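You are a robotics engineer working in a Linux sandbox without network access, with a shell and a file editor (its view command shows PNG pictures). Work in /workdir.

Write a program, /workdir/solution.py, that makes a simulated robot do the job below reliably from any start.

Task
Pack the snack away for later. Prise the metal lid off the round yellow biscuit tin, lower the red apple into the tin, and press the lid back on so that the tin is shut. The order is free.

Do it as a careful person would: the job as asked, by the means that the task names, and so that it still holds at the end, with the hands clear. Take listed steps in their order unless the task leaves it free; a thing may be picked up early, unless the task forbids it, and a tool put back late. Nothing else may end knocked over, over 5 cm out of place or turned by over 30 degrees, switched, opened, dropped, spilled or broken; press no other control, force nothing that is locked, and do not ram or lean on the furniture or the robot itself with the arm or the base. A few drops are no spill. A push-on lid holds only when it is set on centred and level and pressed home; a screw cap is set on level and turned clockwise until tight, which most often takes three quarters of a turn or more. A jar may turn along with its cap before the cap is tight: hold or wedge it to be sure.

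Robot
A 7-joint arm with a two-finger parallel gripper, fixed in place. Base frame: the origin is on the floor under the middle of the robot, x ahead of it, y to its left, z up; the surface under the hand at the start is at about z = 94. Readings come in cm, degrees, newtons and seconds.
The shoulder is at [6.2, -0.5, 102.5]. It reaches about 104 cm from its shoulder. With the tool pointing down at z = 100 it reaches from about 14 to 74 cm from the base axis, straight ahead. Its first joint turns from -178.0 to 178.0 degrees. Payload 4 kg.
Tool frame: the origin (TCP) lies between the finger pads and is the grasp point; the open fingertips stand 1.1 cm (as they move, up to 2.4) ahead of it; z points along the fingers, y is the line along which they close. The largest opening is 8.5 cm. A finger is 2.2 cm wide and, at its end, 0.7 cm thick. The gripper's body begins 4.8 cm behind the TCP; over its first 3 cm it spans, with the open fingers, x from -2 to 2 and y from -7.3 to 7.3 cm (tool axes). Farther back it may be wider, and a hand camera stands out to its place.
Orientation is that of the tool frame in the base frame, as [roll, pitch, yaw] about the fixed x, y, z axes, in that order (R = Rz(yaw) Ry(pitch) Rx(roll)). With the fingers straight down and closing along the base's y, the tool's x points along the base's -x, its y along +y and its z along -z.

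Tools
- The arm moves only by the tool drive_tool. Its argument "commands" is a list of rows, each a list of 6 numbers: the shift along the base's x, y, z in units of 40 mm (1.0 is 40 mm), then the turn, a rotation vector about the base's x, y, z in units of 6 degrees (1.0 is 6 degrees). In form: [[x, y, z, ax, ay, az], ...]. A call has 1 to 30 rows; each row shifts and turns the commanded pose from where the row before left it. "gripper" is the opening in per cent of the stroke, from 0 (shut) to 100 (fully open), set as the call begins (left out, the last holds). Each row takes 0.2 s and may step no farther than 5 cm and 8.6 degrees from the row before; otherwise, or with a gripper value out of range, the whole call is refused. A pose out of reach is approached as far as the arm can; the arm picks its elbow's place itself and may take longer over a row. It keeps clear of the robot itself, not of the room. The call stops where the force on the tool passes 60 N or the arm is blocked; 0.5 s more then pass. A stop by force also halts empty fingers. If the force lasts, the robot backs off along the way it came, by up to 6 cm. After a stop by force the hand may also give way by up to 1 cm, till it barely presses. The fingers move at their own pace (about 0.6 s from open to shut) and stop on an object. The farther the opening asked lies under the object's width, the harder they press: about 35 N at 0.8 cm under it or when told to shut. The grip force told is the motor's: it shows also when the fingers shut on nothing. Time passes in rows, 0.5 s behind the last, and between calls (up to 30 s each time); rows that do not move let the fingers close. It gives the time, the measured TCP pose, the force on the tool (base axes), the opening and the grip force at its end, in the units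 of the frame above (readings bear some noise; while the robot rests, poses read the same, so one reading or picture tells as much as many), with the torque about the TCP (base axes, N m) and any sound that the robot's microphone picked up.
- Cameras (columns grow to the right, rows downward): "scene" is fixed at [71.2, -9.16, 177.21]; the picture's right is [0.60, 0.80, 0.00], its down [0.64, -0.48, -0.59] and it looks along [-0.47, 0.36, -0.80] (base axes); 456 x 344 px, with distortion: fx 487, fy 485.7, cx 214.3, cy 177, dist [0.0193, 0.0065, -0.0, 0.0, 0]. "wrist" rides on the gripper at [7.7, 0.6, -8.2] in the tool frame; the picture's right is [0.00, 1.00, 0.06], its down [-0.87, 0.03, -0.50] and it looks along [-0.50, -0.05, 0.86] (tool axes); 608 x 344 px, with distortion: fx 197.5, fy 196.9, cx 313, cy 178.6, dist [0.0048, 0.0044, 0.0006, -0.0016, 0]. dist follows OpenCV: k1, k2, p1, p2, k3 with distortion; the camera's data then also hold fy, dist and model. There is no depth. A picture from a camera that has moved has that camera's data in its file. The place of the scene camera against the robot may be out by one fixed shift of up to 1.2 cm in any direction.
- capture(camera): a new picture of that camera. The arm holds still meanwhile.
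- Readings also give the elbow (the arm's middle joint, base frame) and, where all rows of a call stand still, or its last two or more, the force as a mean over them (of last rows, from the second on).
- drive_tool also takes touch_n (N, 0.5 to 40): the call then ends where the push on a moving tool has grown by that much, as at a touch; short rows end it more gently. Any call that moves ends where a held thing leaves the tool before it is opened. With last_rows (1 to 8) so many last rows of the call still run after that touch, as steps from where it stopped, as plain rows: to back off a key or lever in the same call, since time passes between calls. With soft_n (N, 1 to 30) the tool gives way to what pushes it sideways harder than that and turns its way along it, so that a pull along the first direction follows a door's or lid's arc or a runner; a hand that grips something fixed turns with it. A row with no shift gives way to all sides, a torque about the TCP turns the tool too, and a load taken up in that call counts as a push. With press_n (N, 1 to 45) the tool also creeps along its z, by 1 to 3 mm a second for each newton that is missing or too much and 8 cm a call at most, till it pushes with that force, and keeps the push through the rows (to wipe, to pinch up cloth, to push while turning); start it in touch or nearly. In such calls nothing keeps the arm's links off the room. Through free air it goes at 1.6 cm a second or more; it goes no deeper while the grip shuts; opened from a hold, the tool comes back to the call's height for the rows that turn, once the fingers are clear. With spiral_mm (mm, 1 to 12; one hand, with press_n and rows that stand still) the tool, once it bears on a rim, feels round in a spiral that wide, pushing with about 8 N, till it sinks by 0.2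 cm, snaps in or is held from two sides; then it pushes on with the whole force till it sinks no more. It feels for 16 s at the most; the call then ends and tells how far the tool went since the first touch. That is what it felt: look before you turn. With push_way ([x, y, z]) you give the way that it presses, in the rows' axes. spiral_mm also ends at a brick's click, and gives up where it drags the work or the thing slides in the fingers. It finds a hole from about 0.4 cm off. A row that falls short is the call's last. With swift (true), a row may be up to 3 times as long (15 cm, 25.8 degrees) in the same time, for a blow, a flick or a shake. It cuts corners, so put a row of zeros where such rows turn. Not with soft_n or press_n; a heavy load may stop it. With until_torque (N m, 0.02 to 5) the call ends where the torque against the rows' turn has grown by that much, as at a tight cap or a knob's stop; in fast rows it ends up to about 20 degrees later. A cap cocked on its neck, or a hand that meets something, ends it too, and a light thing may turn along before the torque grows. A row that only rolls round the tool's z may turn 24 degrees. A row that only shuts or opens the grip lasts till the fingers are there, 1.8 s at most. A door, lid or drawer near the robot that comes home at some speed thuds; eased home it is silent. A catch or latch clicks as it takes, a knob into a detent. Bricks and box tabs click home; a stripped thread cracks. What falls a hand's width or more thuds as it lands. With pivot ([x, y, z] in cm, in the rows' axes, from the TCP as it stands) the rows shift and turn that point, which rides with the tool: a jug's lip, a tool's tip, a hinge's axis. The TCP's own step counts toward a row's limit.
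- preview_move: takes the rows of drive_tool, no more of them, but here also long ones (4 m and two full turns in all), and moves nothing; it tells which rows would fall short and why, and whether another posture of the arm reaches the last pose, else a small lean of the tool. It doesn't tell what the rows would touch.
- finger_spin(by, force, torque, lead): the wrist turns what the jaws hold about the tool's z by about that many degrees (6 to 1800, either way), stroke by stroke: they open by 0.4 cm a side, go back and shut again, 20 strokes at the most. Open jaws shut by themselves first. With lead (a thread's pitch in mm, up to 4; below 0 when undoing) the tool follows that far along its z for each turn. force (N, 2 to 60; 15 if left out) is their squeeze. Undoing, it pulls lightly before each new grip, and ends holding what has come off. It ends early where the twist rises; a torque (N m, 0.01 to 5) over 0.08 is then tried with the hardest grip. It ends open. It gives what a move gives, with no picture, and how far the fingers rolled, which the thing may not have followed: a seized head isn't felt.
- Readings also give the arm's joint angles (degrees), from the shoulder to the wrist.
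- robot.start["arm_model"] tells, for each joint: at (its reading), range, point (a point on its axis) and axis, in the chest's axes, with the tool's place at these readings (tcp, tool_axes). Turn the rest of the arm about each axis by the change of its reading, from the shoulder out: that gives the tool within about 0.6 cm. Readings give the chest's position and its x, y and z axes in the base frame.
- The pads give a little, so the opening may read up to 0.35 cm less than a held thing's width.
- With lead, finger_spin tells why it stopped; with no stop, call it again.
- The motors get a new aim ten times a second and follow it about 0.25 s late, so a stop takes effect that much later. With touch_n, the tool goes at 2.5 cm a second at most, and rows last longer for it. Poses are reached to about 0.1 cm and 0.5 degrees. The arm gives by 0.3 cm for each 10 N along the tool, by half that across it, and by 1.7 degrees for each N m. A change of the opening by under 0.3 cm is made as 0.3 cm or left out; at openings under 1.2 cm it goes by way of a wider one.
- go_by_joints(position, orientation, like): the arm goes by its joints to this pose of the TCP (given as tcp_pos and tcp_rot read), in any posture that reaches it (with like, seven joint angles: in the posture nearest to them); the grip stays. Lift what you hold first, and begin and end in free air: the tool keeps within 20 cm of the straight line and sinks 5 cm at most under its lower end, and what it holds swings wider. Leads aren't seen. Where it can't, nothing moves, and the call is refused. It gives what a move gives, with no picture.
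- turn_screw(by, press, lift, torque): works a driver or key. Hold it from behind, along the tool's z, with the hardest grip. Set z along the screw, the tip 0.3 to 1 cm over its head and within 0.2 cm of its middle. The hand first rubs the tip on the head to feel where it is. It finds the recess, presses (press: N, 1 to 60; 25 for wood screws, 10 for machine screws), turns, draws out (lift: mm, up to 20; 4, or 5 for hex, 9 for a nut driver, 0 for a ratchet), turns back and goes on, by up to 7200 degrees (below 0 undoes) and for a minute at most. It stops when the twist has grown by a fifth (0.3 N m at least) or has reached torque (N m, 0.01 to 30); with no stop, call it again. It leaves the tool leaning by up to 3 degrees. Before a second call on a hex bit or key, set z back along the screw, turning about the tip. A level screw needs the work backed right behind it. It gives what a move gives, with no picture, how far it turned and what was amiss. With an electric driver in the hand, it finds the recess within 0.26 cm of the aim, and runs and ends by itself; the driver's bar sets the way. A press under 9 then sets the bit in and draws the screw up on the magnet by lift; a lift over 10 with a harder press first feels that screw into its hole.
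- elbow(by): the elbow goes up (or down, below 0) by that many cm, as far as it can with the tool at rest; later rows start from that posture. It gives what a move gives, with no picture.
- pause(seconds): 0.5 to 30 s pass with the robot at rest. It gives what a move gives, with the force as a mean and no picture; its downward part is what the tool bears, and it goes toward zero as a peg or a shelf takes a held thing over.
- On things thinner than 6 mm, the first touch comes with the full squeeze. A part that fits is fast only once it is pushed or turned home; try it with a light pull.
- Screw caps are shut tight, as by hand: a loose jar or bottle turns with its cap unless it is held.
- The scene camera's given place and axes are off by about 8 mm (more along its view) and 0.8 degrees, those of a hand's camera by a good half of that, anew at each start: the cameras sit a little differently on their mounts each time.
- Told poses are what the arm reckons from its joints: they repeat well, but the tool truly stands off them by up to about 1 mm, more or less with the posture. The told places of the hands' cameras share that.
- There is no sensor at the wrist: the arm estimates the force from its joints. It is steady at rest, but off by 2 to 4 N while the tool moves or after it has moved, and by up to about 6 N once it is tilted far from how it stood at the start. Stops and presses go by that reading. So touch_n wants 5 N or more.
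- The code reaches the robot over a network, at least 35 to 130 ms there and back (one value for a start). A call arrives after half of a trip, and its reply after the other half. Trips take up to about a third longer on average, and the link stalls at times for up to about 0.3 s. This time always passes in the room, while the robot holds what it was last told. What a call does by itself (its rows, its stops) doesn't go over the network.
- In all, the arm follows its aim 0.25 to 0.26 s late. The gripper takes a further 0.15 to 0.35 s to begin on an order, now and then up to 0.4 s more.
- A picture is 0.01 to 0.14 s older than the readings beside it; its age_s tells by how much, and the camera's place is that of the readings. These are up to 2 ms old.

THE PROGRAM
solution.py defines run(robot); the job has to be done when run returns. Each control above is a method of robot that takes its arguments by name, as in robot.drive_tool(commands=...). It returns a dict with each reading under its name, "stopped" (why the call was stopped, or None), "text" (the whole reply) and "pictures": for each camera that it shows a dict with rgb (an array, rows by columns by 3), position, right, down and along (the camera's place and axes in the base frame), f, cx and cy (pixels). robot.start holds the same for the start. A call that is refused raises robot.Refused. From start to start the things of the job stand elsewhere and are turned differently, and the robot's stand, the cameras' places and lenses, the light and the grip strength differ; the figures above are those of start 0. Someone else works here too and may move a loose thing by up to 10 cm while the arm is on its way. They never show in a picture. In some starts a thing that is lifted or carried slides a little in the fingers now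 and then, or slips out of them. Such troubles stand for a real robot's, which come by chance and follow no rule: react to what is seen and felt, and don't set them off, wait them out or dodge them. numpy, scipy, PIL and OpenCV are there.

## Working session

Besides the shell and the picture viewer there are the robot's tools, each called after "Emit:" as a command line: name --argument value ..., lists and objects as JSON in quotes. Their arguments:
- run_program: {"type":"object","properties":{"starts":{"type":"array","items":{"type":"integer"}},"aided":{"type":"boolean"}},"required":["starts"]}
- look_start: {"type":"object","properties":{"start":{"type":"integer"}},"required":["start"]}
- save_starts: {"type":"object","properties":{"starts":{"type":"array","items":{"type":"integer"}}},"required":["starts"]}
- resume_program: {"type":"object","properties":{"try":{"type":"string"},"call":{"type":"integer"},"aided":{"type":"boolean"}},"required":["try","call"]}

Start 0 reads:
clock: 0.0
tcp_pos: [34.1, 15.91, 126.31]
tcp_rot: [-179.9, 0.0, 179.9]
force: [0.0, 0.0, 0.0]
ft_torque: [0.0, 0.0, 0.0]
width: 8.52
finger_force: 0.1
joint angles: [24.5, 5.2, -5.7, 60.7, 0.6, 114.3, 150.0]
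elbow: [9.6, 1.08, 144.42]
chest position: [0.01, 0.01, 102.48]
chest axes: [[1.0, 0.0, 0.0], [0.0, 1.0, 0.0], [0.0, 0.0, 1.0]]
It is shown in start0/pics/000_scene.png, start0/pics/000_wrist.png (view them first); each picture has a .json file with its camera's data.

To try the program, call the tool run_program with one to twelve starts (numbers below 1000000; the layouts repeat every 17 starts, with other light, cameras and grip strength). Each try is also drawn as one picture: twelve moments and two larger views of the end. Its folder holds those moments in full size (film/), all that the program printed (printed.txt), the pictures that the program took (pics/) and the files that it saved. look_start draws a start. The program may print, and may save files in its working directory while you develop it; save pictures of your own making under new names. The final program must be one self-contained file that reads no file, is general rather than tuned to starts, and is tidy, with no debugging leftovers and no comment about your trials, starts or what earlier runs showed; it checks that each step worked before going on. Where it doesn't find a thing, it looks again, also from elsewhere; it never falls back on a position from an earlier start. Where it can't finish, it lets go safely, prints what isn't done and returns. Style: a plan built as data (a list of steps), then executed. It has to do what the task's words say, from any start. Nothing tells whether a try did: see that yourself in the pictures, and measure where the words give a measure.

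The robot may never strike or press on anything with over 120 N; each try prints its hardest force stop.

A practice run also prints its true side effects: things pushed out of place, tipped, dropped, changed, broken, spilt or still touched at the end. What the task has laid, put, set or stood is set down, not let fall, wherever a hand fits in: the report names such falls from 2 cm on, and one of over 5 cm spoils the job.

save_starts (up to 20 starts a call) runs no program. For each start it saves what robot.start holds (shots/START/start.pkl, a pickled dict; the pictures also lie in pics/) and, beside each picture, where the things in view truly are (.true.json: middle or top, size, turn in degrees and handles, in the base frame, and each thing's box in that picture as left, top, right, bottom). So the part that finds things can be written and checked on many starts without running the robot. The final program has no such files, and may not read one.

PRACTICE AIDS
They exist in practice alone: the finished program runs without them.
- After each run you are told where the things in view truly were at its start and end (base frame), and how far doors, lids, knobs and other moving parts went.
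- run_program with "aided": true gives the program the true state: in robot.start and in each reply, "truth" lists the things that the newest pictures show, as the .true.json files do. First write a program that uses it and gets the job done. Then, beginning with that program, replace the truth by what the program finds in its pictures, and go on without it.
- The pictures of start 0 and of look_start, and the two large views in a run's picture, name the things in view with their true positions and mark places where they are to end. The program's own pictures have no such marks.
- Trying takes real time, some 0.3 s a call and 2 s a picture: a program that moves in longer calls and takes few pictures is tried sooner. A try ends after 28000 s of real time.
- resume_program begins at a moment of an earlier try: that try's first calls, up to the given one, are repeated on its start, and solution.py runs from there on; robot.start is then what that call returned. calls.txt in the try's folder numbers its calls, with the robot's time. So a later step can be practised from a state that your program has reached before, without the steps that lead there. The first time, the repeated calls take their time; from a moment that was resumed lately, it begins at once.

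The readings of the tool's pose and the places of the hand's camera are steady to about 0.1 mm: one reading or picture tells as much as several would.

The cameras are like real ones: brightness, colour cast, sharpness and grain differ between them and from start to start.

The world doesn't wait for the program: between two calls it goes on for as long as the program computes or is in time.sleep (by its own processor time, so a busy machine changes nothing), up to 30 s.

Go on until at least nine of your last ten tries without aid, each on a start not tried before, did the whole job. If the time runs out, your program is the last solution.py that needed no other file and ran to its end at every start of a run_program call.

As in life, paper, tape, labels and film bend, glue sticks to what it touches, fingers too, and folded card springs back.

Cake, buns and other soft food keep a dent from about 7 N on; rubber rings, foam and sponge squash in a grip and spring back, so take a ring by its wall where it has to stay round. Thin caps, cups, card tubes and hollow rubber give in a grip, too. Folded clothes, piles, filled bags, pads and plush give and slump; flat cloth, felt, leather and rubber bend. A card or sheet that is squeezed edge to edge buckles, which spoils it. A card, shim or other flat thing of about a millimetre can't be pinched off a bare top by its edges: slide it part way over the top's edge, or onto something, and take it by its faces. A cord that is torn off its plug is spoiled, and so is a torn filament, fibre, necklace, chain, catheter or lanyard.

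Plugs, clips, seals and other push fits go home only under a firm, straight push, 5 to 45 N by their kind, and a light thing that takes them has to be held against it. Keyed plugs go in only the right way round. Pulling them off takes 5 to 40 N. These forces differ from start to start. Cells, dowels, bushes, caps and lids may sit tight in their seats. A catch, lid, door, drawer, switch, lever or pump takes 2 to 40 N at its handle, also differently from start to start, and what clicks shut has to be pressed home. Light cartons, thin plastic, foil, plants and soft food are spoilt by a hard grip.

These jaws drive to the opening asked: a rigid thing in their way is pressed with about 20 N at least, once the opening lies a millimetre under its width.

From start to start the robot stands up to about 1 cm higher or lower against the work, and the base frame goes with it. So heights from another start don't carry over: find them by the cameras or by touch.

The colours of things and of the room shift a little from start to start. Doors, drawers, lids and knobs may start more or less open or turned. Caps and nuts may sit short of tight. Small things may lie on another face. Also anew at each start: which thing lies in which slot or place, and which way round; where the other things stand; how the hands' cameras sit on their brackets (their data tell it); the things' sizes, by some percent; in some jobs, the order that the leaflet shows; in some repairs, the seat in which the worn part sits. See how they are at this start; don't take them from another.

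```bash
cd /workdir; ls -laR . | head -50; cat start0/pics/*.json
```

```text
.:
total 16
drwxr-xr-x  4 agent agent 4096 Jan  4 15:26 .
drwxr-xr-x 22 root  root  4096 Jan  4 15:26 ..
drwxr-xr-x  2 agent agent 4096 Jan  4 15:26 pics
drwxr-xr-x  3 agent agent 4096 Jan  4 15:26 start0

./pics:
total 8
drwxr-xr-x 2 agent agent 4096 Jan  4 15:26 .
drwxr-xr-x 4 agent agent 4096 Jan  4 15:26 ..

./start0:
total 12
drwxr-xr-x 3 agent agent 4096 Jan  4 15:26 .
drwxr-xr-x 4 agent agent 4096 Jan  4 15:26 ..
drwxr-xr-x 2 agent agent 4096 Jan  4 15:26 pics

./start0/pics:
total 540
drwxr-xr-x 2 agent agent   4096 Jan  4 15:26 .
drwxr-xr-x 3 agent agent   4096 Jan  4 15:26 ..
-rw-r--r-- 1 agent agent    266 Jan  1  1970 000_scene.json
-rw-r--r-- 1 agent agent 249825 Jan  1  1970 000_scene.png
-rw-r--r-- 1 agent agent    274 Jan  1  1970 000_wrist.json
-rw-r--r-- 1 agent agent 282796 Jan  1  1970 000_wrist.png
{"position": [71.2, -9.16, 177.21], "right": [0.6008, 0.7994, 0.0], "down": [0.6434, -0.4835, -0.5936], "along": [-0.4745, 0.3566, -0.8048], "f": 487.0, "cx": 214.3, "cy": 177.0, "fy": 485.7, "dist": [0.0193, 0.0065, -0.0, 0.0, 0], "model": "radial", "age_s": 0.051}{"position": [26.46, 16.5, 134.47], "right": [-0.0026, 0.998, -0.0629], "down": [0.8662, 0.0337, 0.4985], "along": [0.4996, -0.0532, -0.8646], "f": 197.5, "cx": 313.0, "cy": 178.6, "fy": 196.9, "dist": [0.0048, 0.0044, 0.0006, -0.0016, 0], "model": "radial", "age_s": 0.032}
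```

View /workdir/start0/pics/000_scene.png

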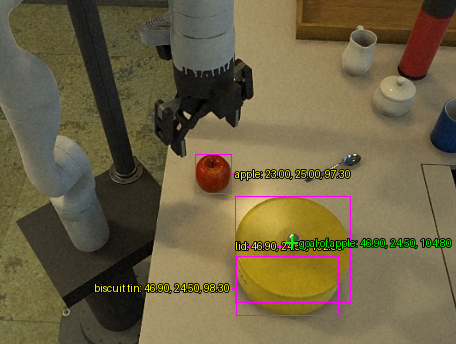

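View /workdir/start0/pics/000_wrist.png

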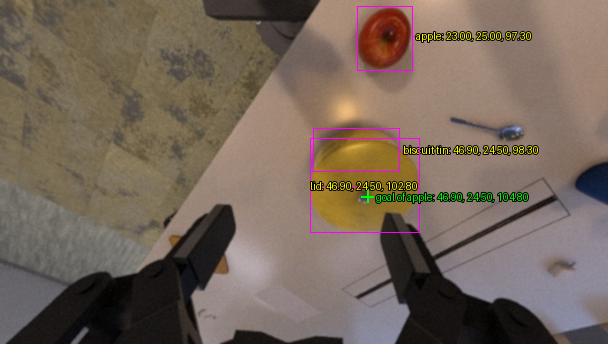

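Emit:
save_starts --starts '[0,1,2,3,4,5,6,7,8,9,10,11,12,13,14,15,16]'

```text
shots/0: start.pkl, pics/000_scene.true.json, pics/000_wrist.true.json
shots/1: start.pkl, pics/000_scene.true.json, pics/000_wrist.true.json
shots/2: start.pkl, pics/000_scene.true.json, pics/000_wrist.true.json
shots/3: start.pkl, pics/000_scene.true.json, pics/000_wrist.true.json
shots/4: start.pkl, pics/000_scene.true.json, pics/000_wrist.true.json
shots/5: start.pkl, pics/000_scene.true.json, pics/000_wrist.true.json
shots/6: start.pkl, pics/000_scene.true.json, pics/000_wrist.true.json
shots/7: start.pkl, pics/000_scene.true.json, pics/000_wrist.true.json
shots/8: start.pkl, pics/000_scene.true.json, pics/000_wrist.true.json
shots/9: start.pkl, pics/000_scene.true.json, pics/000_wrist.true.json
shots/10: start.pkl, pics/000_scene.true.json, pics/000_wrist.true.json
shots/11: start.pkl, pics/000_scene.true.json, pics/000_wrist.true.json
shots/12: start.pkl, pics/000_scene.true.json, pics/000_wrist.true.json
shots/13: start.pkl, pics/000_scene.true.json, pics/000_wrist.true.json
shots/14: start.pkl, pics/000_scene.true.json, pics/000_wrist.true.json
shots/15: start.pkl, pics/000_scene.true.json, pics/000_wrist.true.json
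shots/16: start.pkl, pics/000_scene.true.json, pics/000_wrist.true.json
```

```bash
cd /workdir; ls shots/0 shots/0/pics; cat shots/0/pics/*.true.json; python3 -c "
import pickle
d=pickle.load(open('shots/0/start.pkl','rb'))
for k,v in d.items():
    if k=='pictures':
        for c,p in v.items():
            print(c,{a:(b if a!='rgb' else b.shape) for a,b in p.items()})
    else: print(k,repr(v))
"; python3 -c "import cv2,scipy,numpy,sys;print(cv2.__version__,scipy.__version__,numpy.__version__,sys.version)"; nproc; python3 -c "import matplotlib"
```

```text
shots/0:
pics
start.pkl

shots/0/pics:
000_scene.json
000_scene.png
000_scene.true.json
000_wrist.json
000_wrist.png
000_wrist.true.json
{"time_s": 0.0, "things": [{"name": "biscuit tin", "centre": [46.9, 24.5, 98.3], "size": [19.6, 19.6, 8.5], "yaw": -28.0, "tilt": 0, "foot_top_z": [94.0, 102.5], "box": [236, 256, 338, 315]}, {"name": "apple", "centre": [23.0, 25.0, 97.3], "size": [7.5, 7.5, 6.6], "yaw": 33.0, "tilt": 0, "foot_top_z": [94.0, 100.6], "box": [195, 154, 231, 193]}, {"name": "lid", "centre": [46.9, 24.5, 102.8], "size": [20.2, 20.2, 3.4], "yaw": -28.0, "tilt": 0, "foot_top_z": [101.2, 104.5], "handles": [[46.9, 24.5, 104.1]], "box": [235, 196, 350, 302]}]}{"time_s": 0.0, "things": [{"name": "biscuit tin", "centre": [46.9, 24.5, 98.3], "size": [19.6, 19.6, 8.5], "yaw": -28.0, "tilt": 0, "foot_top_z": [94.0, 102.5], "box": [313, 128, 399, 171]}, {"name": "apple", "centre": [23.0, 25.0, 97.3], "size": [7.5, 7.5, 6.6], "yaw": 33.0, "tilt": 0, "foot_top_z": [94.0, 100.6], "box": [357, 6, 412, 70]}, {"name": "lid", "centre": [46.9, 24.5, 102.8], "size": [20.2, 20.2, 3.4], "yaw": -28.0, "tilt": 0, "foot_top_z": [101.2, 104.5], "handles": [[46.9, 24.5, 104.1]], "box": [310, 138, 419, 232]}]}stopped None
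text 'clock: 0.0\ntcp_pos: [34.1, 15.91, 126.31]\ntcp_rot: [-179.9, 0.0, 179.9]\nforce: [0.0, 0.0, 0.0]\nft_torque: [0.0, 0.0, 0.0]\nwidth: 8.52\nfinger_force: 0.1\njoint angles: [24.5, 5.2, -5.7, 60.7, 0.6, 114.3, 150.0]\nelbow: [9.6, 1.08, 144.42]\nchest position: [0.01, 0.01, 102.48]\nchest axes: [[1.0, 0.0, 0.0], [0.0, 1.0, 0.0], [0.0, 0.0, 1.0]]'
clock 0.0
tcp_pos [34.1, 15.91, 126.31]
tcp_rot [-179.9, 0.0, 179.9]
force [0.0, 0.0, 0.0]
ft_torque [0.0, 0.0, 0.0]
width 8.52
finger_force 0.1
joint angles [24.5, 5.2, -5.7, 60.7, 0.6, 114.3, 150.0]
elbow [9.6, 1.08, 144.42]
chest position [0.01, 0.01, 102.48]
chest axes [[1.0, 0.0, 0.0], [0.0, 1.0, 0.0], [0.0, 0.0, 1.0]]
scene {'position': array([ 71.2 ,  -9.16, 177.21]), 'right': array([0.6008, 0.7994, 0.    ]), 'down': array([ 0.6434, -0.4835, -0.5936]), 'along': array([-0.4745,  0.3566, -0.8048]), 'f': 487.0, 'cx': 214.3, 'cy': 177.0, 'fy': 485.7, 'dist': array([ 0.0193,  0.0065, -0.    ,  0.    ,  0.    ]), 'model': 'radial', 'age_s': 0.051, 'rgb': (344, 456, 3)}
wrist {'position': array([ 26.46,  16.5 , 134.47]), 'right': array([-0.0026,  0.998 , -0.0629]), 'down': array([0.8662, 0.0337, 0.4985]), 'along': array([ 0.4996, -0.0532, -0.8646]), 'f': 197.5, 'cx': 313.0, 'cy': 178.6, 'fy': 196.9, 'dist': array([ 0.0048,  0.0044,  0.0006, -0.0016,  0.    ]), 'model': 'radial', 'age_s': 0.032, 'rgb': (344, 608, 3)}
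arm_model {'at': [24.51, 5.18, -5.67, 60.67, 0.6, 114.25, 150.02], 'range': [[-175.0, 175.0], [-126.0, 126.0], [-175.0, 175.0], [2.0, 145.0], [-175.0, 175.0], [-117.0, 117.0], [-175.0, 175.0]], 'point': [[6.0, 0.0, -12.84], [6.22, -0.49, 0.0], [8.22, -0.28, 20.95], [9.62, 1.06, 41.91], [25.78, 11.1, 50.45], [34.15, 15.93, 54.79], [34.12, 15.93, 38.04]], 'axis': [[0.0, 0.0, 1.0], [-0.4149, 0.9099, 0.0], [-0.0821, -0.0374, -0.9959], [-0.5024, 0.8646, 0.0089], [-0.7906, -0.4552, -0.4095], [-0.4987, 0.8668, -0.0007], [0.0009, 0.0013, 1.0]], 'slides': [False, False, False, False, False, False, False], 'tcp': [34.11, 15.91, 23.84], 'tool_axes': [[-1.0, 0.0011, 0.0009], [0.0011, 1.0, -0.0013], [-0.0009, -0.0013, -1.0]]}
4.12.0 1.16.1 2.3.5 3.13.15 (main, Aug  5 2026, 12:25:43) [GCC 15.3.0]
2Traceback (most recent call last):
  File "<string>", line 1, in <module>
    import matplotlib
ModuleNotFoundError: No module named 'matplotlib'
```

```bash
cd /workdir; mkdir -p dev; cat > dev/mont.py <<'E'
import pickle,numpy as np,cv2,sys
for cam,cols in (('scene',3),('wrist',3)):
    ims=[]
    for s in range(17):
        d=pickle.load(open(f'shots/{s}/start.pkl','rb'))
        im=np.ascontiguousarray(d['pictures'][cam]['rgb'][:,:,::-1])
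        cv2.putText(im,str(s),(5,20),0,0.7,(0,255,0),2)
        ims.append(im)
    ims.append(ims[0]*0)
    for k in range(2):
        sub=ims[k*9:k*9+9]
        cv2.imwrite(f'dev/m_{cam}{k}.png',np.vstack([np.hstack(sub[i*3:i*3+3]) for i in range(3)]))
E
python3 dev/mont.py
```

```text
(no output)
```

View /workdir/dev/m_scene0.png

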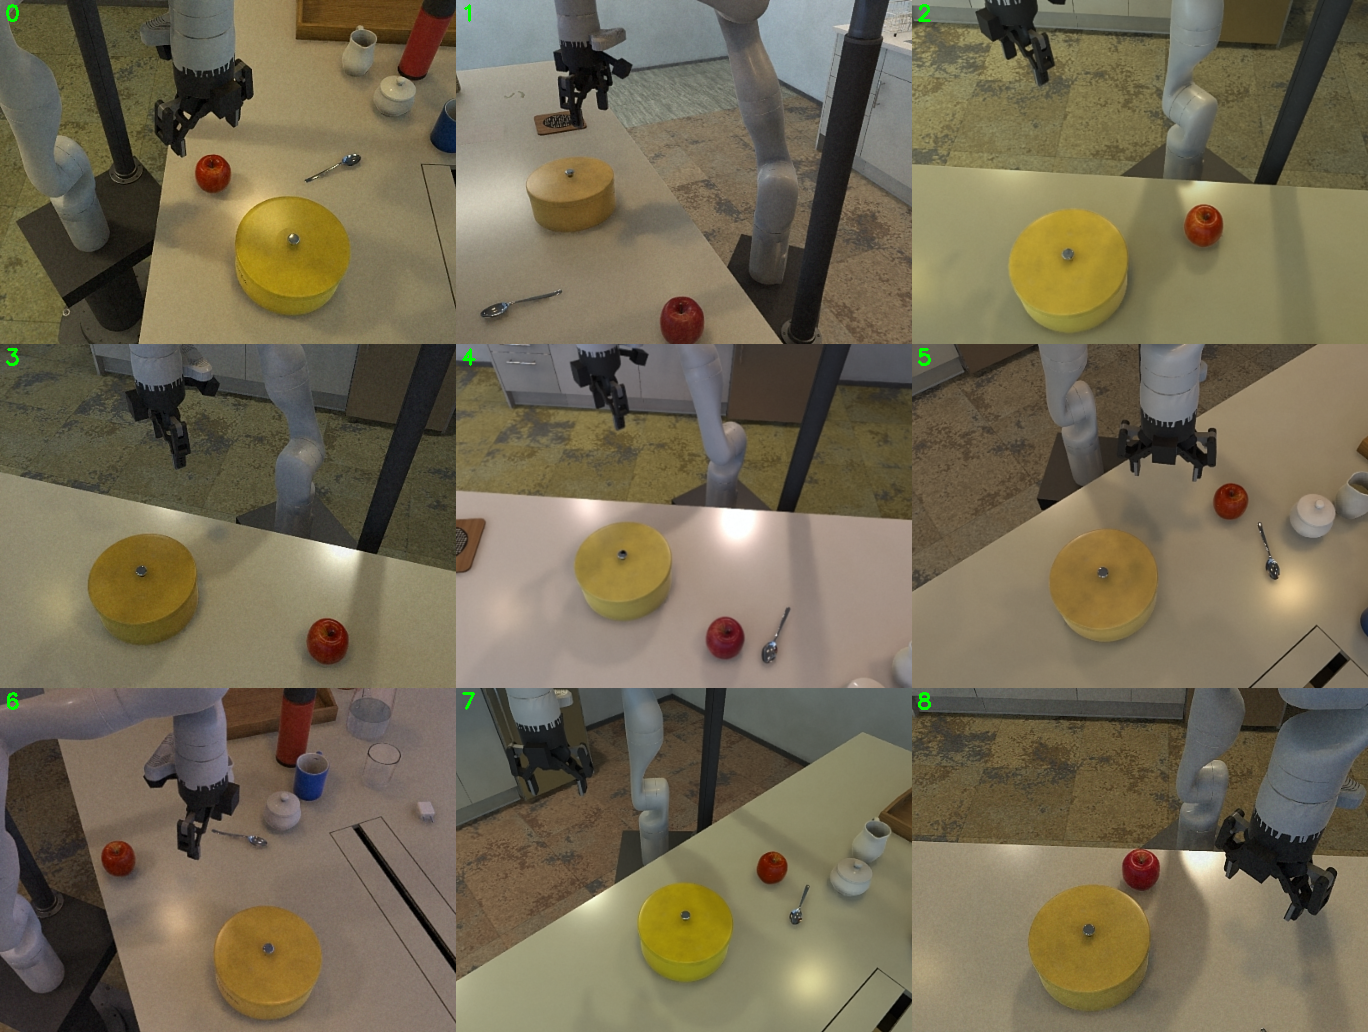

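View /workdir/dev/m_scene1.png

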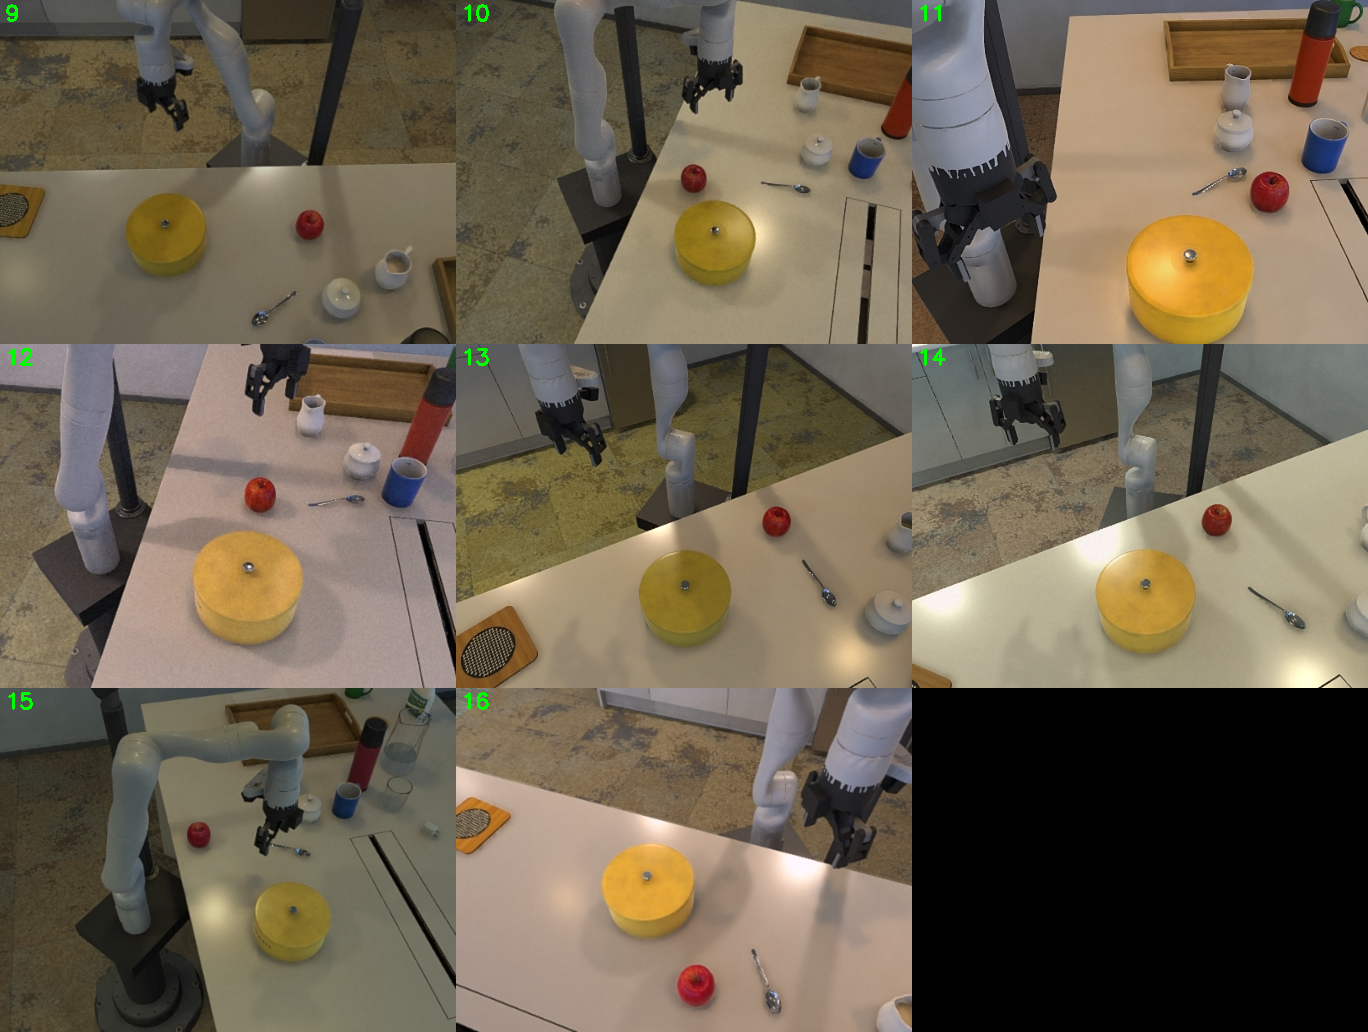

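View /workdir/dev/m_wrist0.png

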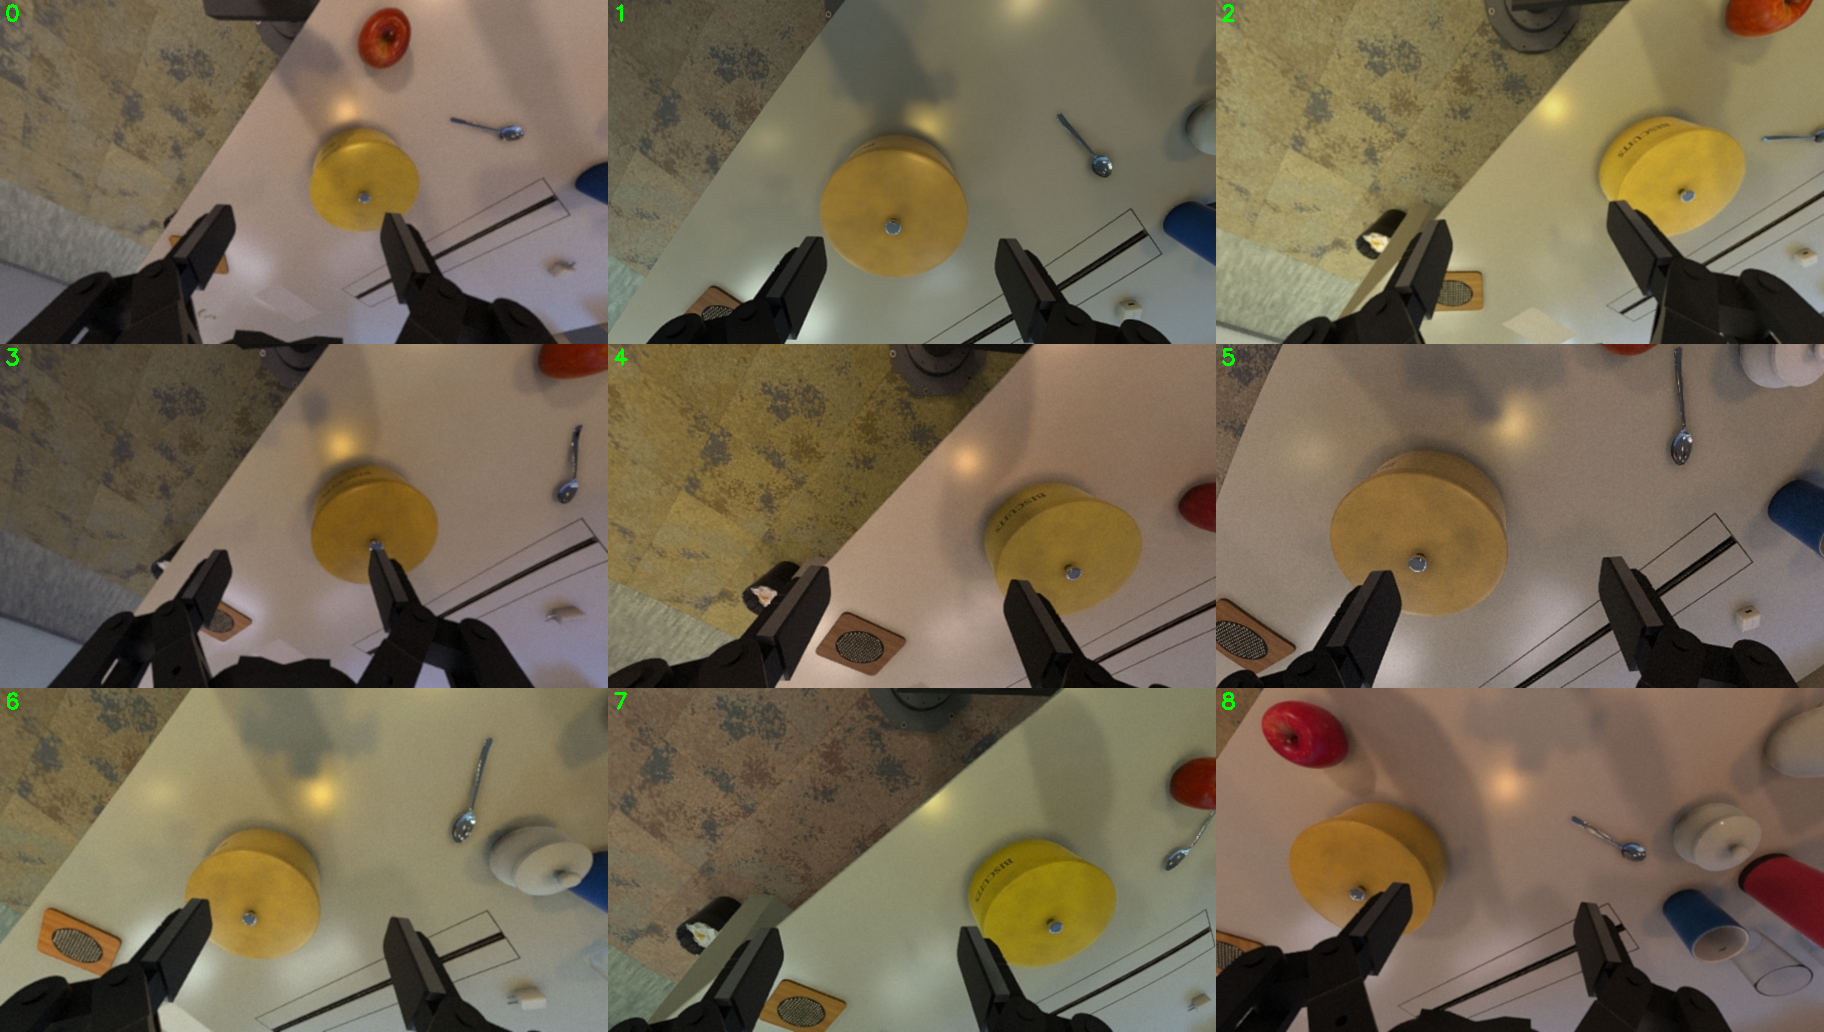

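```bash
cd /workdir; cat > dev/tr.py <<'E'
import pickle,json
for s in range(17):
    d=pickle.load(open(f'shots/{s}/start.pkl','rb'))
    t={x['name']:x for x in json.load(open(f'shots/{s}/pics/000_scene.true.json'))['things']}
    w=[x['name'] for x in json.load(open(f'shots/{s}/pics/000_wrist.true.json'))['things']]
    print(s,d['tcp_pos'],d['tcp_rot'],d['joint angles'],w, d['pictures']['wrist']['f'])
    for n,x in t.items(): print('    ',n,x['centre'],x['size'],x['yaw'],x['tilt'],x['foot_top_z'],x.get('handles'))
E
python3 dev/tr.py
```

```text
0 [34.1, 15.91, 126.31] [-179.9, 0.0, 179.9] [24.5, 5.2, -5.7, 60.7, 0.6, 114.3, 150.0] ['biscuit tin', 'apple', 'lid'] 197.5
     biscuit tin [46.9, 24.5, 98.3] [19.6, 19.6, 8.5] -28.0 0 [94.0, 102.5] None
     apple [23.0, 25.0, 97.3] [7.5, 7.5, 6.6] 33.0 0 [94.0, 100.6] None
     lid [46.9, 24.5, 102.8] [20.2, 20.2, 3.4] -28.0 0 [101.2, 104.5] [[46.9, 24.5, 104.1]]
1 [42.02, 18.56, 122.32] [-180.0, 0.0, -179.9] [14.1, 16.1, -20.7, 55.8, 5.9, 109.0, 148.0] ['biscuit tin', 'apple', 'lid', 'teaspoon'] 237.5
     biscuit tin [51.8, 16.2, 98.9] [19.6, 19.6, 8.5] -48.0 0 [94.7, 103.2] None
     apple [13.6, 40.9, 98.0] [7.5, 7.5, 6.6] 178.0 0 [94.7, 101.3] None
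     lid [51.8, 16.2, 103.5] [20.2, 20.2, 3.4] -48.0 0 [101.8, 105.2] [[51.8, 16.2, 104.7]]
     teaspoon [43.3, 45.4, 95.4] [14.0, 2.9, 1.4] 47.0 0 [94.7, 96.1] [[42.0, 44.0, 95.4]]
2 [34.74, -14.47, 121.37] [-180.0, 0.0, 180.0] [-0.4, 1.8, 28.1, 74.1, -0.8, 104.4, -151.7] ['biscuit tin', 'apple', 'lid'] 207.6
     biscuit tin [47.5, 10.2, 98.0] [19.6, 19.6, 8.5] -57.0 0 [93.8, 102.3] None
     apple [23.0, 19.8, 97.1] [7.5, 7.5, 6.6] 32.0 0 [93.8, 100.4] None
     lid [47.5, 10.2, 102.6] [20.2, 20.2, 3.4] -57.0 0 [100.9, 104.2] [[47.5, 10.2, 103.8]]
3 [37.51, 3.43, 121.79] [179.9, 0.1, 179.9] [-58.5, 17.2, -91.2, 71.6, 18.1, 107.9, 152.9] ['biscuit tin', 'apple', 'lid'] 208.5
     biscuit tin [49.2, 13.7, 98.4] [19.6, 19.6, 8.5] -61.0 0 [94.2, 102.7] None
     apple [23.9, 38.5, 97.5] [7.5, 7.5, 6.6] 36.0 0 [94.2, 100.8] None
     lid [49.2, 13.7, 103.0] [20.2, 20.2, 3.4] -61.0 0 [101.3, 104.7] [[49.2, 13.7, 104.2]]
4 [37.59, -2.35, 122.49] [-180.0, 0.1, 180.0] [106.9, -23.9, 72.6, 73.1, 24.8, 112.4, 154.2] ['biscuit tin', 'apple', 'lid'] 226.9
     biscuit tin [48.2, 18.9, 99.1] [19.6, 19.6, 8.5] -40.0 0 [94.9, 103.4] None
     apple [39.6, 42.7, 98.2] [7.5, 7.5, 6.6] 7.0 0 [94.9, 101.5] None
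     lid [48.2, 18.9, 103.7] [20.2, 20.2, 3.4] -40.0 0 [102.0, 105.4] [[48.2, 18.9, 104.9]]
5 [38.42, 25.26, 122.35] [-180.0, 0.0, 180.0] [35.1, 15.9, -4.1, 55.0, 1.2, 109.2, 141.3] ['biscuit tin', 'apple', 'lid', 'teaspoon', 'sugar bowl lid', 'sugar bowl'] 286.0
     biscuit tin [49.6, 15.4, 99.0] [19.6, 19.6, 8.5] -52.0 0 [94.7, 103.2] None
     apple [26.6, 38.8, 98.0] [7.5, 7.5, 6.6] 114.0 0 [94.7, 101.3] None
     lid [49.6, 15.4, 103.5] [20.2, 20.2, 3.4] -52.0 0 [101.9, 105.2] [[49.6, 15.4, 104.8]]
     teaspoon [36.2, 47.1, 95.5] [14.0, 2.9, 1.4] 12.0 0 [94.7, 96.2] [[34.3, 46.7, 95.4]]
     sugar bowl lid [28.9, 55.9, 102.3] [7.8, 7.8, 3.6] -4.0 0 [100.5, 104.1] [[28.9, 55.9, 103.7]]
     sugar bowl [28.9, 55.9, 98.0] [8.9, 8.9, 6.5] -4.0 0 [94.7, 101.2] None
6 [41.1, 20.57, 122.24] [-180.0, 0.0, 180.0] [21.8, 15.7, -13.3, 55.9, 3.7, 108.7, 146.6] ['biscuit tin', 'apple', 'lid', 'teaspoon', 'sugar bowl lid', 'sugar bowl', 'milk jug'] 235.6
     biscuit tin [56.4, 13.2, 98.9] [19.6, 19.6, 8.5] -36.0 0 [94.6, 103.1] None
     apple [17.2, 24.1, 97.9] [7.5, 7.5, 6.6] -163.0 0 [94.6, 101.2] None
     lid [56.4, 13.2, 103.4] [20.2, 20.2, 3.4] -36.0 0 [101.7, 105.1] [[56.4, 13.2, 104.7]]
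     teaspoon [39.1, 42.5, 95.3] [14.0, 2.9, 1.4] 3.0 0 [94.6, 96.0] [[37.1, 42.4, 95.3]]
     sugar bowl lid [46.6, 51.4, 102.2] [7.8, 7.8, 3.6] -67.0 0 [100.4, 104.0] [[46.6, 51.4, 103.6]]
     sugar bowl [46.6, 51.4, 97.9] [8.9, 8.9, 6.5] -67.0 0 [94.6, 101.1] None
     milk jug [26.4, 55.8, 99.6] [11.5, 7.5, 10.0] 179.0 0 [94.6, 104.6] [[21.1, 55.9, 101.0]]
7 [34.02, -16.02, 124.9] [179.9, 0.0, -180.0] [6.8, 3.8, 41.7, 65.8, -2.8, 111.4, -146.2] ['biscuit tin', 'apple', 'lid'] 254.2
     biscuit tin [49.8, 9.3, 99.0] [19.6, 19.6, 8.5] -29.0 0 [94.8, 103.3] None
     apple [30.1, 31.6, 98.1] [7.5, 7.5, 6.6] -164.0 0 [94.8, 101.4] None
     lid [49.8, 9.3, 103.6] [20.2, 20.2, 3.4] -29.0 0 [101.9, 105.2] [[49.8, 9.3, 104.8]]
8 [34.56, 30.32, 122.45] [-179.9, 0.0, 180.0] [46.7, 16.7, 0.3, 53.5, -0.1, 109.8, 133.5] ['biscuit tin', 'apple', 'lid', 'teaspoon', 'sugar bowl lid', 'sugar bowl', 'milk jug', 'blue mug'] 243.9
     biscuit tin [48.5, 10.8, 99.1] [19.6, 19.6, 8.5] -44.0 0 [94.9, 103.4] None
     apple [30.2, 4.6, 98.2] [7.5, 7.5, 6.6] -80.0 0 [94.9, 101.5] None
     lid [48.5, 10.8, 103.7] [20.2, 20.2, 3.4] -44.0 0 [102.0, 105.4] [[48.5, 10.8, 104.9]]
     teaspoon [40.2, 46.2, 95.6] [14.0, 2.9, 1.4] 69.0 0 [94.9, 96.3] [[39.5, 44.4, 95.6]]
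     sugar bowl lid [36.9, 58.8, 102.5] [7.8, 7.8, 3.6] -30.0 0 [100.7, 104.3] [[36.9, 58.8, 103.9]]
     sugar bowl [36.9, 58.8, 98.1] [8.9, 8.9, 6.5] -30.0 0 [94.9, 101.4] None
     milk jug [22.8, 64.6, 99.9] [11.5, 7.5, 10.0] -169.0 0 [94.9, 104.9] [[17.5, 63.6, 101.2]]
     blue mug [52.7, 65.1, 99.6] [11.6, 7.8, 9.5] 51.0 0 [94.9, 104.4] [[56.1, 69.2, 100.4]]
9 [37.44, -3.94, 121.69] [-180.0, 0.0, 179.9] [104.8, -25.9, 70.7, 74.8, 26.4, 111.9, 154.4] ['biscuit tin', 'apple', 'lid'] 249.6
     biscuit tin [52.3, 8.6, 98.3] [19.6, 19.6, 8.5] -38.0 0 [94.1, 102.6] None
     apple [25.1, 34.2, 97.4] [7.5, 7.5, 6.6] -129.0 0 [94.1, 100.7] None
     lid [52.3, 8.6, 102.9] [20.2, 20.2, 3.4] -38.0 0 [101.2, 104.6] [[52.3, 8.6, 104.1]]
10 [28.61, 24.52, 124.35] [-180.0, 0.0, -179.9] [47.9, 5.3, 1.0, 64.4, -0.1, 110.4, 133.2] ['biscuit tin', 'apple', 'lid', 'teaspoon', 'sugar bowl lid', 'sugar bowl'] 219.3
     biscuit tin [49.2, 15.0, 97.7] [19.6, 19.6, 8.5] -51.0 0 [93.4, 101.9] None
     apple [28.0, 20.5, 96.7] [7.5, 7.5, 6.6] 11.0 0 [93.4, 100.0] None
     lid [49.2, 15.0, 102.2] [20.2, 20.2, 3.4] -51.0 0 [100.6, 103.9] [[49.2, 15.0, 103.5]]
     teaspoon [40.7, 43.3, 94.2] [14.0, 2.9, 1.4] 48.0 0 [93.4, 94.9] [[39.5, 41.9, 94.1]]
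     sugar bowl lid [35.6, 57.1, 101.0] [7.8, 7.8, 3.6] -31.0 0 [99.2, 102.8] [[35.6, 57.1, 102.4]]
     sugar bowl [35.6, 57.1, 96.7] [8.9, 8.9, 6.5] -31.0 0 [93.4, 99.9] None
11 [37.27, -5.38, 121.31] [-180.0, 0.0, -180.0] [8.7, 1.2, 19.4, 74.7, -0.4, 104.1, -169.4] ['biscuit tin', 'apple', 'lid', 'bamboo trivet'] 227.6
     biscuit tin [43.3, 20.3, 97.9] [19.6, 19.6, 8.5] -51.0 0 [93.7, 102.2] None
     apple [39.3, 47.6, 97.0] [7.5, 7.5, 6.6] 56.0 0 [93.7, 100.3] None
     lid [43.3, 20.3, 102.5] [20.2, 20.2, 3.4] -51.0 0 [100.8, 104.2] [[43.3, 20.3, 103.7]]
     bamboo trivet [70.8, -17.7, 94.1] [15.8, 15.8, 0.8] -2.0 0 [93.7, 94.5] None
12 [32.59, 32.49, 122.16] [179.8, 0.0, -179.9] [53.2, 16.8, 4.5, 53.9, -1.5, 109.2, 130.7] ['biscuit tin', 'apple', 'lid', 'teaspoon', 'sugar bowl lid', 'sugar bowl', 'milk jug', 'blue mug', 'flask cup'] 241.9
     biscuit tin [48.8, 10.3, 98.8] [19.6, 19.6, 8.5] -37.0 0 [94.5, 103.0] None
     apple [32.6, 31.1, 97.8] [7.5, 7.5, 6.6] -42.0 0 [94.6, 101.1] None
     lid [48.8, 10.3, 103.3] [20.2, 20.2, 3.4] -37.0 0 [101.7, 105.0] [[48.8, 10.3, 104.6]]
     teaspoon [44.6, 45.1, 95.3] [14.0, 2.9, 1.4] 55.0 0 [94.5, 96.0] [[43.5, 43.5, 95.2]]
     sugar bowl lid [41.8, 58.6, 102.1] [7.8, 7.8, 3.6] -43.0 0 [100.3, 103.9] [[41.8, 58.6, 103.5]]
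     sugar bowl [41.8, 58.6, 97.8] [8.9, 8.9, 6.5] -43.0 0 [94.5, 101.0] None
     milk jug [20.7, 64.7, 99.5] [11.5, 7.5, 10.0] 114.0 0 [94.5, 104.5] [[18.6, 69.6, 100.9]]
     blue mug [52.7, 59.5, 99.3] [11.6, 7.8, 9.5] 116.0 0 [94.5, 104.0] [[50.4, 64.4, 100.1]]
     flask cup [48.5, 73.9, 116.8] [7.1, 6.9, 6.3] -27.0 0 [113.6, 120.0] None
13 [36.96, -7.11, 120.71] [179.9, 0.0, -179.9] [5.7, 1.1, 19.6, 75.9, -0.4, 103.1, -166.1] ['biscuit tin', 'apple', 'lid'] 222.5
     biscuit tin [46.8, 22.9, 97.3] [19.6, 19.6, 8.5] -56.0 0 [93.1, 101.6] None
     apple [15.8, 34.6, 96.4] [7.5, 7.5, 6.6] 66.0 0 [93.1, 99.7] None
     lid [46.8, 22.9, 101.9] [20.2, 20.2, 3.4] -56.0 0 [100.2, 103.6] [[46.8, 22.9, 103.1]]
14 [33.44, -17.11, 122.4] [-179.9, 0.1, -179.9] [-7.4, 2.4, 26.7, 71.5, -1.1, 106.3, -146.1] ['biscuit tin', 'apple', 'lid'] 260.6
     biscuit tin [52.2, 10.5, 99.0] [19.6, 19.6, 8.5] -46.0 0 [94.8, 103.3] None
     apple [25.1, 23.9, 98.1] [7.5, 7.5, 6.6] -167.0 0 [94.8, 101.3] None
     lid [52.2, 10.5, 103.6] [20.2, 20.2, 3.4] -46.0 0 [101.9, 105.2] [[52.2, 10.5, 104.8]]
15 [40.8, 20.43, 121.47] [180.0, -0.1, -179.9] [22.8, 14.7, -11.2, 58.5, 3.0, 107.1, 147.2] ['biscuit tin', 'apple', 'lid', 'teaspoon', 'sugar bowl lid', 'sugar bowl'] 211.1
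     biscuit tin [51.1, 16.7, 98.1] [19.6, 19.6, 8.5] -25.0 0 [93.9, 102.4] None
     apple [11.6, 26.3, 97.2] [7.5, 7.5, 6.6] -150.0 0 [93.9, 100.5] None
     lid [51.1, 16.7, 102.7] [20.2, 20.2, 3.4] -25.0 0 [101.0, 104.4] [[51.1, 16.7, 103.9]]
     teaspoon [35.8, 40.6, 94.6] [14.0, 2.9, 1.4] 14.0 0 [93.9, 95.3] [[34.0, 40.1, 94.6]]
     sugar bowl lid [32.9, 56.2, 101.5] [7.8, 7.8, 3.6] -86.0 0 [99.7, 103.3] [[32.9, 56.2, 102.9]]
     sugar bowl [32.9, 56.2, 97.1] [8.9, 8.9, 6.5] -86.0 0 [93.9, 100.4] None
16 [17.93, 33.03, 124.26] [-180.0, 0.0, -179.9] [72.9, 7.7, 3.8, 61.8, -0.5, 110.6, 110.7] ['biscuit tin', 'apple', 'teaspoon', 'sugar bowl lid', 'milk jug', 'lid', 'sugar bowl'] 209.9
     biscuit tin [45.0, 16.4, 98.5] [19.6, 19.6, 8.5] -43.0 0 [94.2, 102.7] None
     apple [42.1, 39.7, 97.5] [7.5, 7.5, 6.6] 5.0 0 [94.2, 100.8] None
     teaspoon [28.3, 42.3, 94.9] [14.0, 2.9, 1.4] 86.0 0 [94.2, 95.6] [[28.1, 40.3, 94.9]]
     sugar bowl lid [28.2, 59.7, 101.8] [7.8, 7.8, 3.6] -3.0 0 [100.0, 103.6] [[28.2, 59.7, 103.2]]
     milk jug [8.2, 59.7, 99.2] [11.5, 7.5, 10.0] 129.0 0 [94.2, 104.2] [[4.9, 63.9, 100.6]]
     lid [45.0, 16.4, 103.0] [20.2, 20.2, 3.4] -43.0 0 [101.3, 104.7] [[45.0, 16.4, 104.3]]
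     sugar bowl [28.2, 59.7, 97.5] [8.9, 8.9, 6.5] -3.0 0 [94.2, 100.7] None
```

```bash
cd /workdir; cat > dev/lib.py <<'E'
import numpy as np, pickle
from scipy.spatial.transform import Rotation as Rot
def down(yaw=0.0):
    return Rot.from_euler('xyz',[180,0,180+yaw],degrees=True)
class Arm:
    def __init__(s,robot):
        s.r=robot; s.last=robot.start; s.n=0; s.truth=robot.start.get('truth')
    @property
    def pos(s): return np.array(s.last['tcp_pos'],float)
    @property
    def rot(s): return Rot.from_euler('xyz',s.last['tcp_rot'],degrees=True)
    def note(s,r,tag=''):
        if 'tcp_pos' in r: s.last=r
        if r.get('truth'): s.truth=r['truth']
        l=s.last
        print(tag,'t',l['clock'],l['tcp_pos'],l['tcp_rot'],'F',l['force'],'T',l['ft_torque'],'w',l['width'],l['finger_force'],r.get('stopped'),{k:v for k,v in r.items() if k not in('clock','tcp_pos','tcp_rot','force','ft_torque','width','finger_force','stopped','text','pictures','truth','joint angles','elbow','chest position','chest axes')}, list(r.get('pictures',{})))
        return r
    def move(s,pos=None,rot=None,step=3.5,tag='',hold=0,**kw):
        d=np.zeros(3) if pos is None else np.array(pos,float)-s.pos
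        w=np.zeros(3) if rot is None else (rot*s.rot.inv()).as_rotvec(degrees=True)
        n=int(max(1,np.ceil(np.linalg.norm(d)/step),np.ceil(np.linalg.norm(w)/7)))
        rows=[list(map(float,np.r_[d/4/n,w/6/n]))]*n+[[0]*6]*hold
        for i in range(0,len(rows),30):
            r=s.note(s.r.drive_tool(commands=rows[i:i+30],**kw),tag)
            if r['stopped']: break
        return r
    def grip(s,cm,n=1):
        return s.note(s.r.drive_tool(commands=[[0]*6]*n,gripper=float(np.clip(cm/8.5*100,0,100))),'grip')
    def cap(s,cam):
        r=s.r.capture(camera=cam); s.n+=1
        if r.get('truth'): s.truth=r['truth']
        pickle.dump(dict(pic=r['pictures'][cam],truth=r.get('truth'),last={k:v for k,v in s.last.items() if k!='pictures'}),open(f'cap{s.n:03d}_{cam}.pkl','wb'))
        return r
    def thing(s,name):
        t=s.truth
        if isinstance(t,dict): t=t.get('things',t)
        for x in t:
            if x['name']==name: return x
    def show(s):
        for n in ('biscuit tin','lid','apple'):
            x=s.thing(n)
            if x: print('     ',n,x['centre'],x['yaw'],x['tilt'],x['foot_top_z'])
E
cat dev/lib.py > solution.py; cat >> solution.py <<'E'
def run(robot):
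    a=Arm(robot)
    print(a.truth)
    lid=a.thing('lid'); h=np.array(lid['handles'][0]); top=lid['foot_top_z'][1]
    r=a.move([h[0],h[1],top+10],down(),gripper=60)
    print(r['text'])
    r=a.cap('wrist'); print(r['text'], r.keys())
    a.move([h[0],h[1],top+4],down())
    a.cap('wrist')
    a.move([h[0],h[1],top+0.9],down(),step=1,touch_n=8)
    a.cap('wrist')
    a.grip(0)
    a.cap('wrist')
    for i in range(10):
        a.note(robot.drive_tool(commands=[[0,0,0.3/4,0,0,0],[0]*6,[0]*6,[0]*6]),'pull')
        a.show()
    a.cap('scene');a.show()
    a.move(a.pos+[0,0,5],step=1,hold=3)
    a.cap('scene');a.show()
    a.cap('wrist')
E
```

```text
(no output)
```

Emit:
run_program --starts '[0]' --aided true

```text
start 0: the program ran to its end; ended at 23 s after 22 calls; force stops 0; side effects: biscuit tin/cap is still touched; picture: runs/002_start0/film.png
truly, at the start (base frame, cm): biscuit tin middle [46.9, 24.5, 98.3], turned -28.0 degrees; apple middle [23.0, 25.0, 97.3], turned 33.0 degrees; lid middle [46.9, 24.5, 102.8], turned -28.0 degrees
truly, at the end (base frame, cm): biscuit tin middle [46.9, 24.5, 98.3], turned -28.0 degrees; apple middle [23.0, 25.0, 97.3], turned 33.0 degrees; lid middle [46.9, 24.6, 110.8], turned -28.0 degrees; teaspoon middle [36.1, 47.2, 94.8], turned 79.0 degrees; near cable flap middle [71.2, 46.6, 93.8], turned to -0.0 degrees (shut 0.0, open 100.0)
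truly, parts that move: near cable flap turns from 0 (shut) to 100 (open) degrees: -0 at the start, -0 to -0 on the way, -0 at the end; far cable flap turns from 0 (shut) to 100 (open) degrees: -0 at the start, -0 to -0 on the way, -0 at the end
2.6, 106.0]
      apple [23.0, 25.0, 97.3] 33.0 0 [94.0, 100.6]
pull t 15.2 [46.9, 24.44, 107.14] [179.8, 0.1, 180.0] F [-1.6, 0.7, -1.1] T [-0.06, -0.14, -0.01] w 2.08 34.6 None {'mean force': [-1.6, 0.67, -1.0], "joints allow a turn about the tool's z of": [360.0, -30.0]} []
      biscuit tin [46.9, 24.5, 98.3] -28.0 0 [94.0, 102.5]
      lid [46.9, 24.5, 104.6] -28.0 0 [102.9, 106.3]
      apple [23.0, 25.0, 97.3] 33.0 0 [94.0, 100.6]
pull t 16.6 [46.91, 24.44, 107.41] [179.8, 0.1, 180.0] F [-1.9, 0.3, -1.1] T [-0.03, -0.18, -0.04] w 2.08 35.1 None {'mean force': [-1.85, 0.27, -1.0], "joints allow a turn about the tool's z of": [360.0, -30.0]} []
      biscuit tin [46.9, 24.5, 98.3] -28.0 0 [94.0, 102.5]
      lid [46.9, 24.5, 104.9] -28.0 0 [103.2, 106.6]
      apple [23.0, 25.0, 97.3] 33.0 0 [94.0, 100.6]
pull t 18.0 [46.91, 24.47, 107.77] [179.8, 0.1, 180.0] F [-1.9, 0.3, -1.9] T [-0.06, -0.21, -0.06] w 2.08 35.0 None {'mean force': [-1.91, 0.36, -1.76], "joints allow a turn about the tool's z of": [360.0, -30.0]} []
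      biscuit tin [46.9, 24.5, 98.3] -28.0 0 [94.0, 102.5]
      lid [46.8, 24.5, 105.2] -28.0 0 [103.5, 106.9]
      apple [23.0, 25.0, 97.3] 33.0 0 [94.0, 100.6]
pull t 19.4 [46.94, 24.46, 108.02] [179.8, 0.1, 180.0] F [-1.2, -0.8, -1.3] T [0.07, -0.13, -0.02] w 2.08 35.2 None {'mean force': [-1.21, -0.76, -1.24], "joints allow a turn about the tool's z of": [360.0, -30.0]} []
      biscuit tin [46.9, 24.5, 98.3] -28.0 0 [94.0, 102.5]
      lid [46.8, 24.6, 105.5] -28.0 0 [103.8, 107.2]
      apple [23.0, 25.0, 97.3] 33.0 0 [94.0, 100.6]
pull t 20.8 [46.9, 24.47, 108.36] [179.9, 0.1, 179.9] F [-0.3, -0.7, -0.2] T [0.09, 0.0, -0.02] w 2.08 35.2 None {'mean force': [-0.4, -0.71, -0.19], "joints allow a turn about the tool's z of": [360.0, -30.0]} []
      biscuit tin [46.9, 24.5, 98.3] -28.0 0 [94.0, 102.5]
      lid [46.9, 24.6, 105.8] -28.0 0 [104.2, 107.5]
      apple [23.0, 25.0, 97.3] 33.0 0 [94.0, 100.6]
      biscuit tin [46.9, 24.5, 98.3] -28.0 0 [94.0, 102.5]
      lid [46.9, 24.6, 105.8] -28.0 0 [104.2, 107.5]
      apple [23.0, 25.0, 97.3] 33.0 0 [94.0, 100.6]
 t 23.1 [46.92, 24.47, 113.32] [179.8, 0.1, 179.9] F [0.8, -0.2, -0.9] T [-0.1, 0.2, 0.01] w 2.08 35.2 None {'mean force': [0.76, -0.18, -0.63], "joints allow a turn about the tool's z of": [360.0, -30.0]} []
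      biscuit tin [46.9, 24.5, 98.3] -28.0 0 [94.0, 102.5]
      lid [46.9, 24.6, 110.8] -28.0 0 [109.1, 112.5]
      apple [23.0, 25.0, 97.3] 33.0 0 [94.0, 100.6]
```

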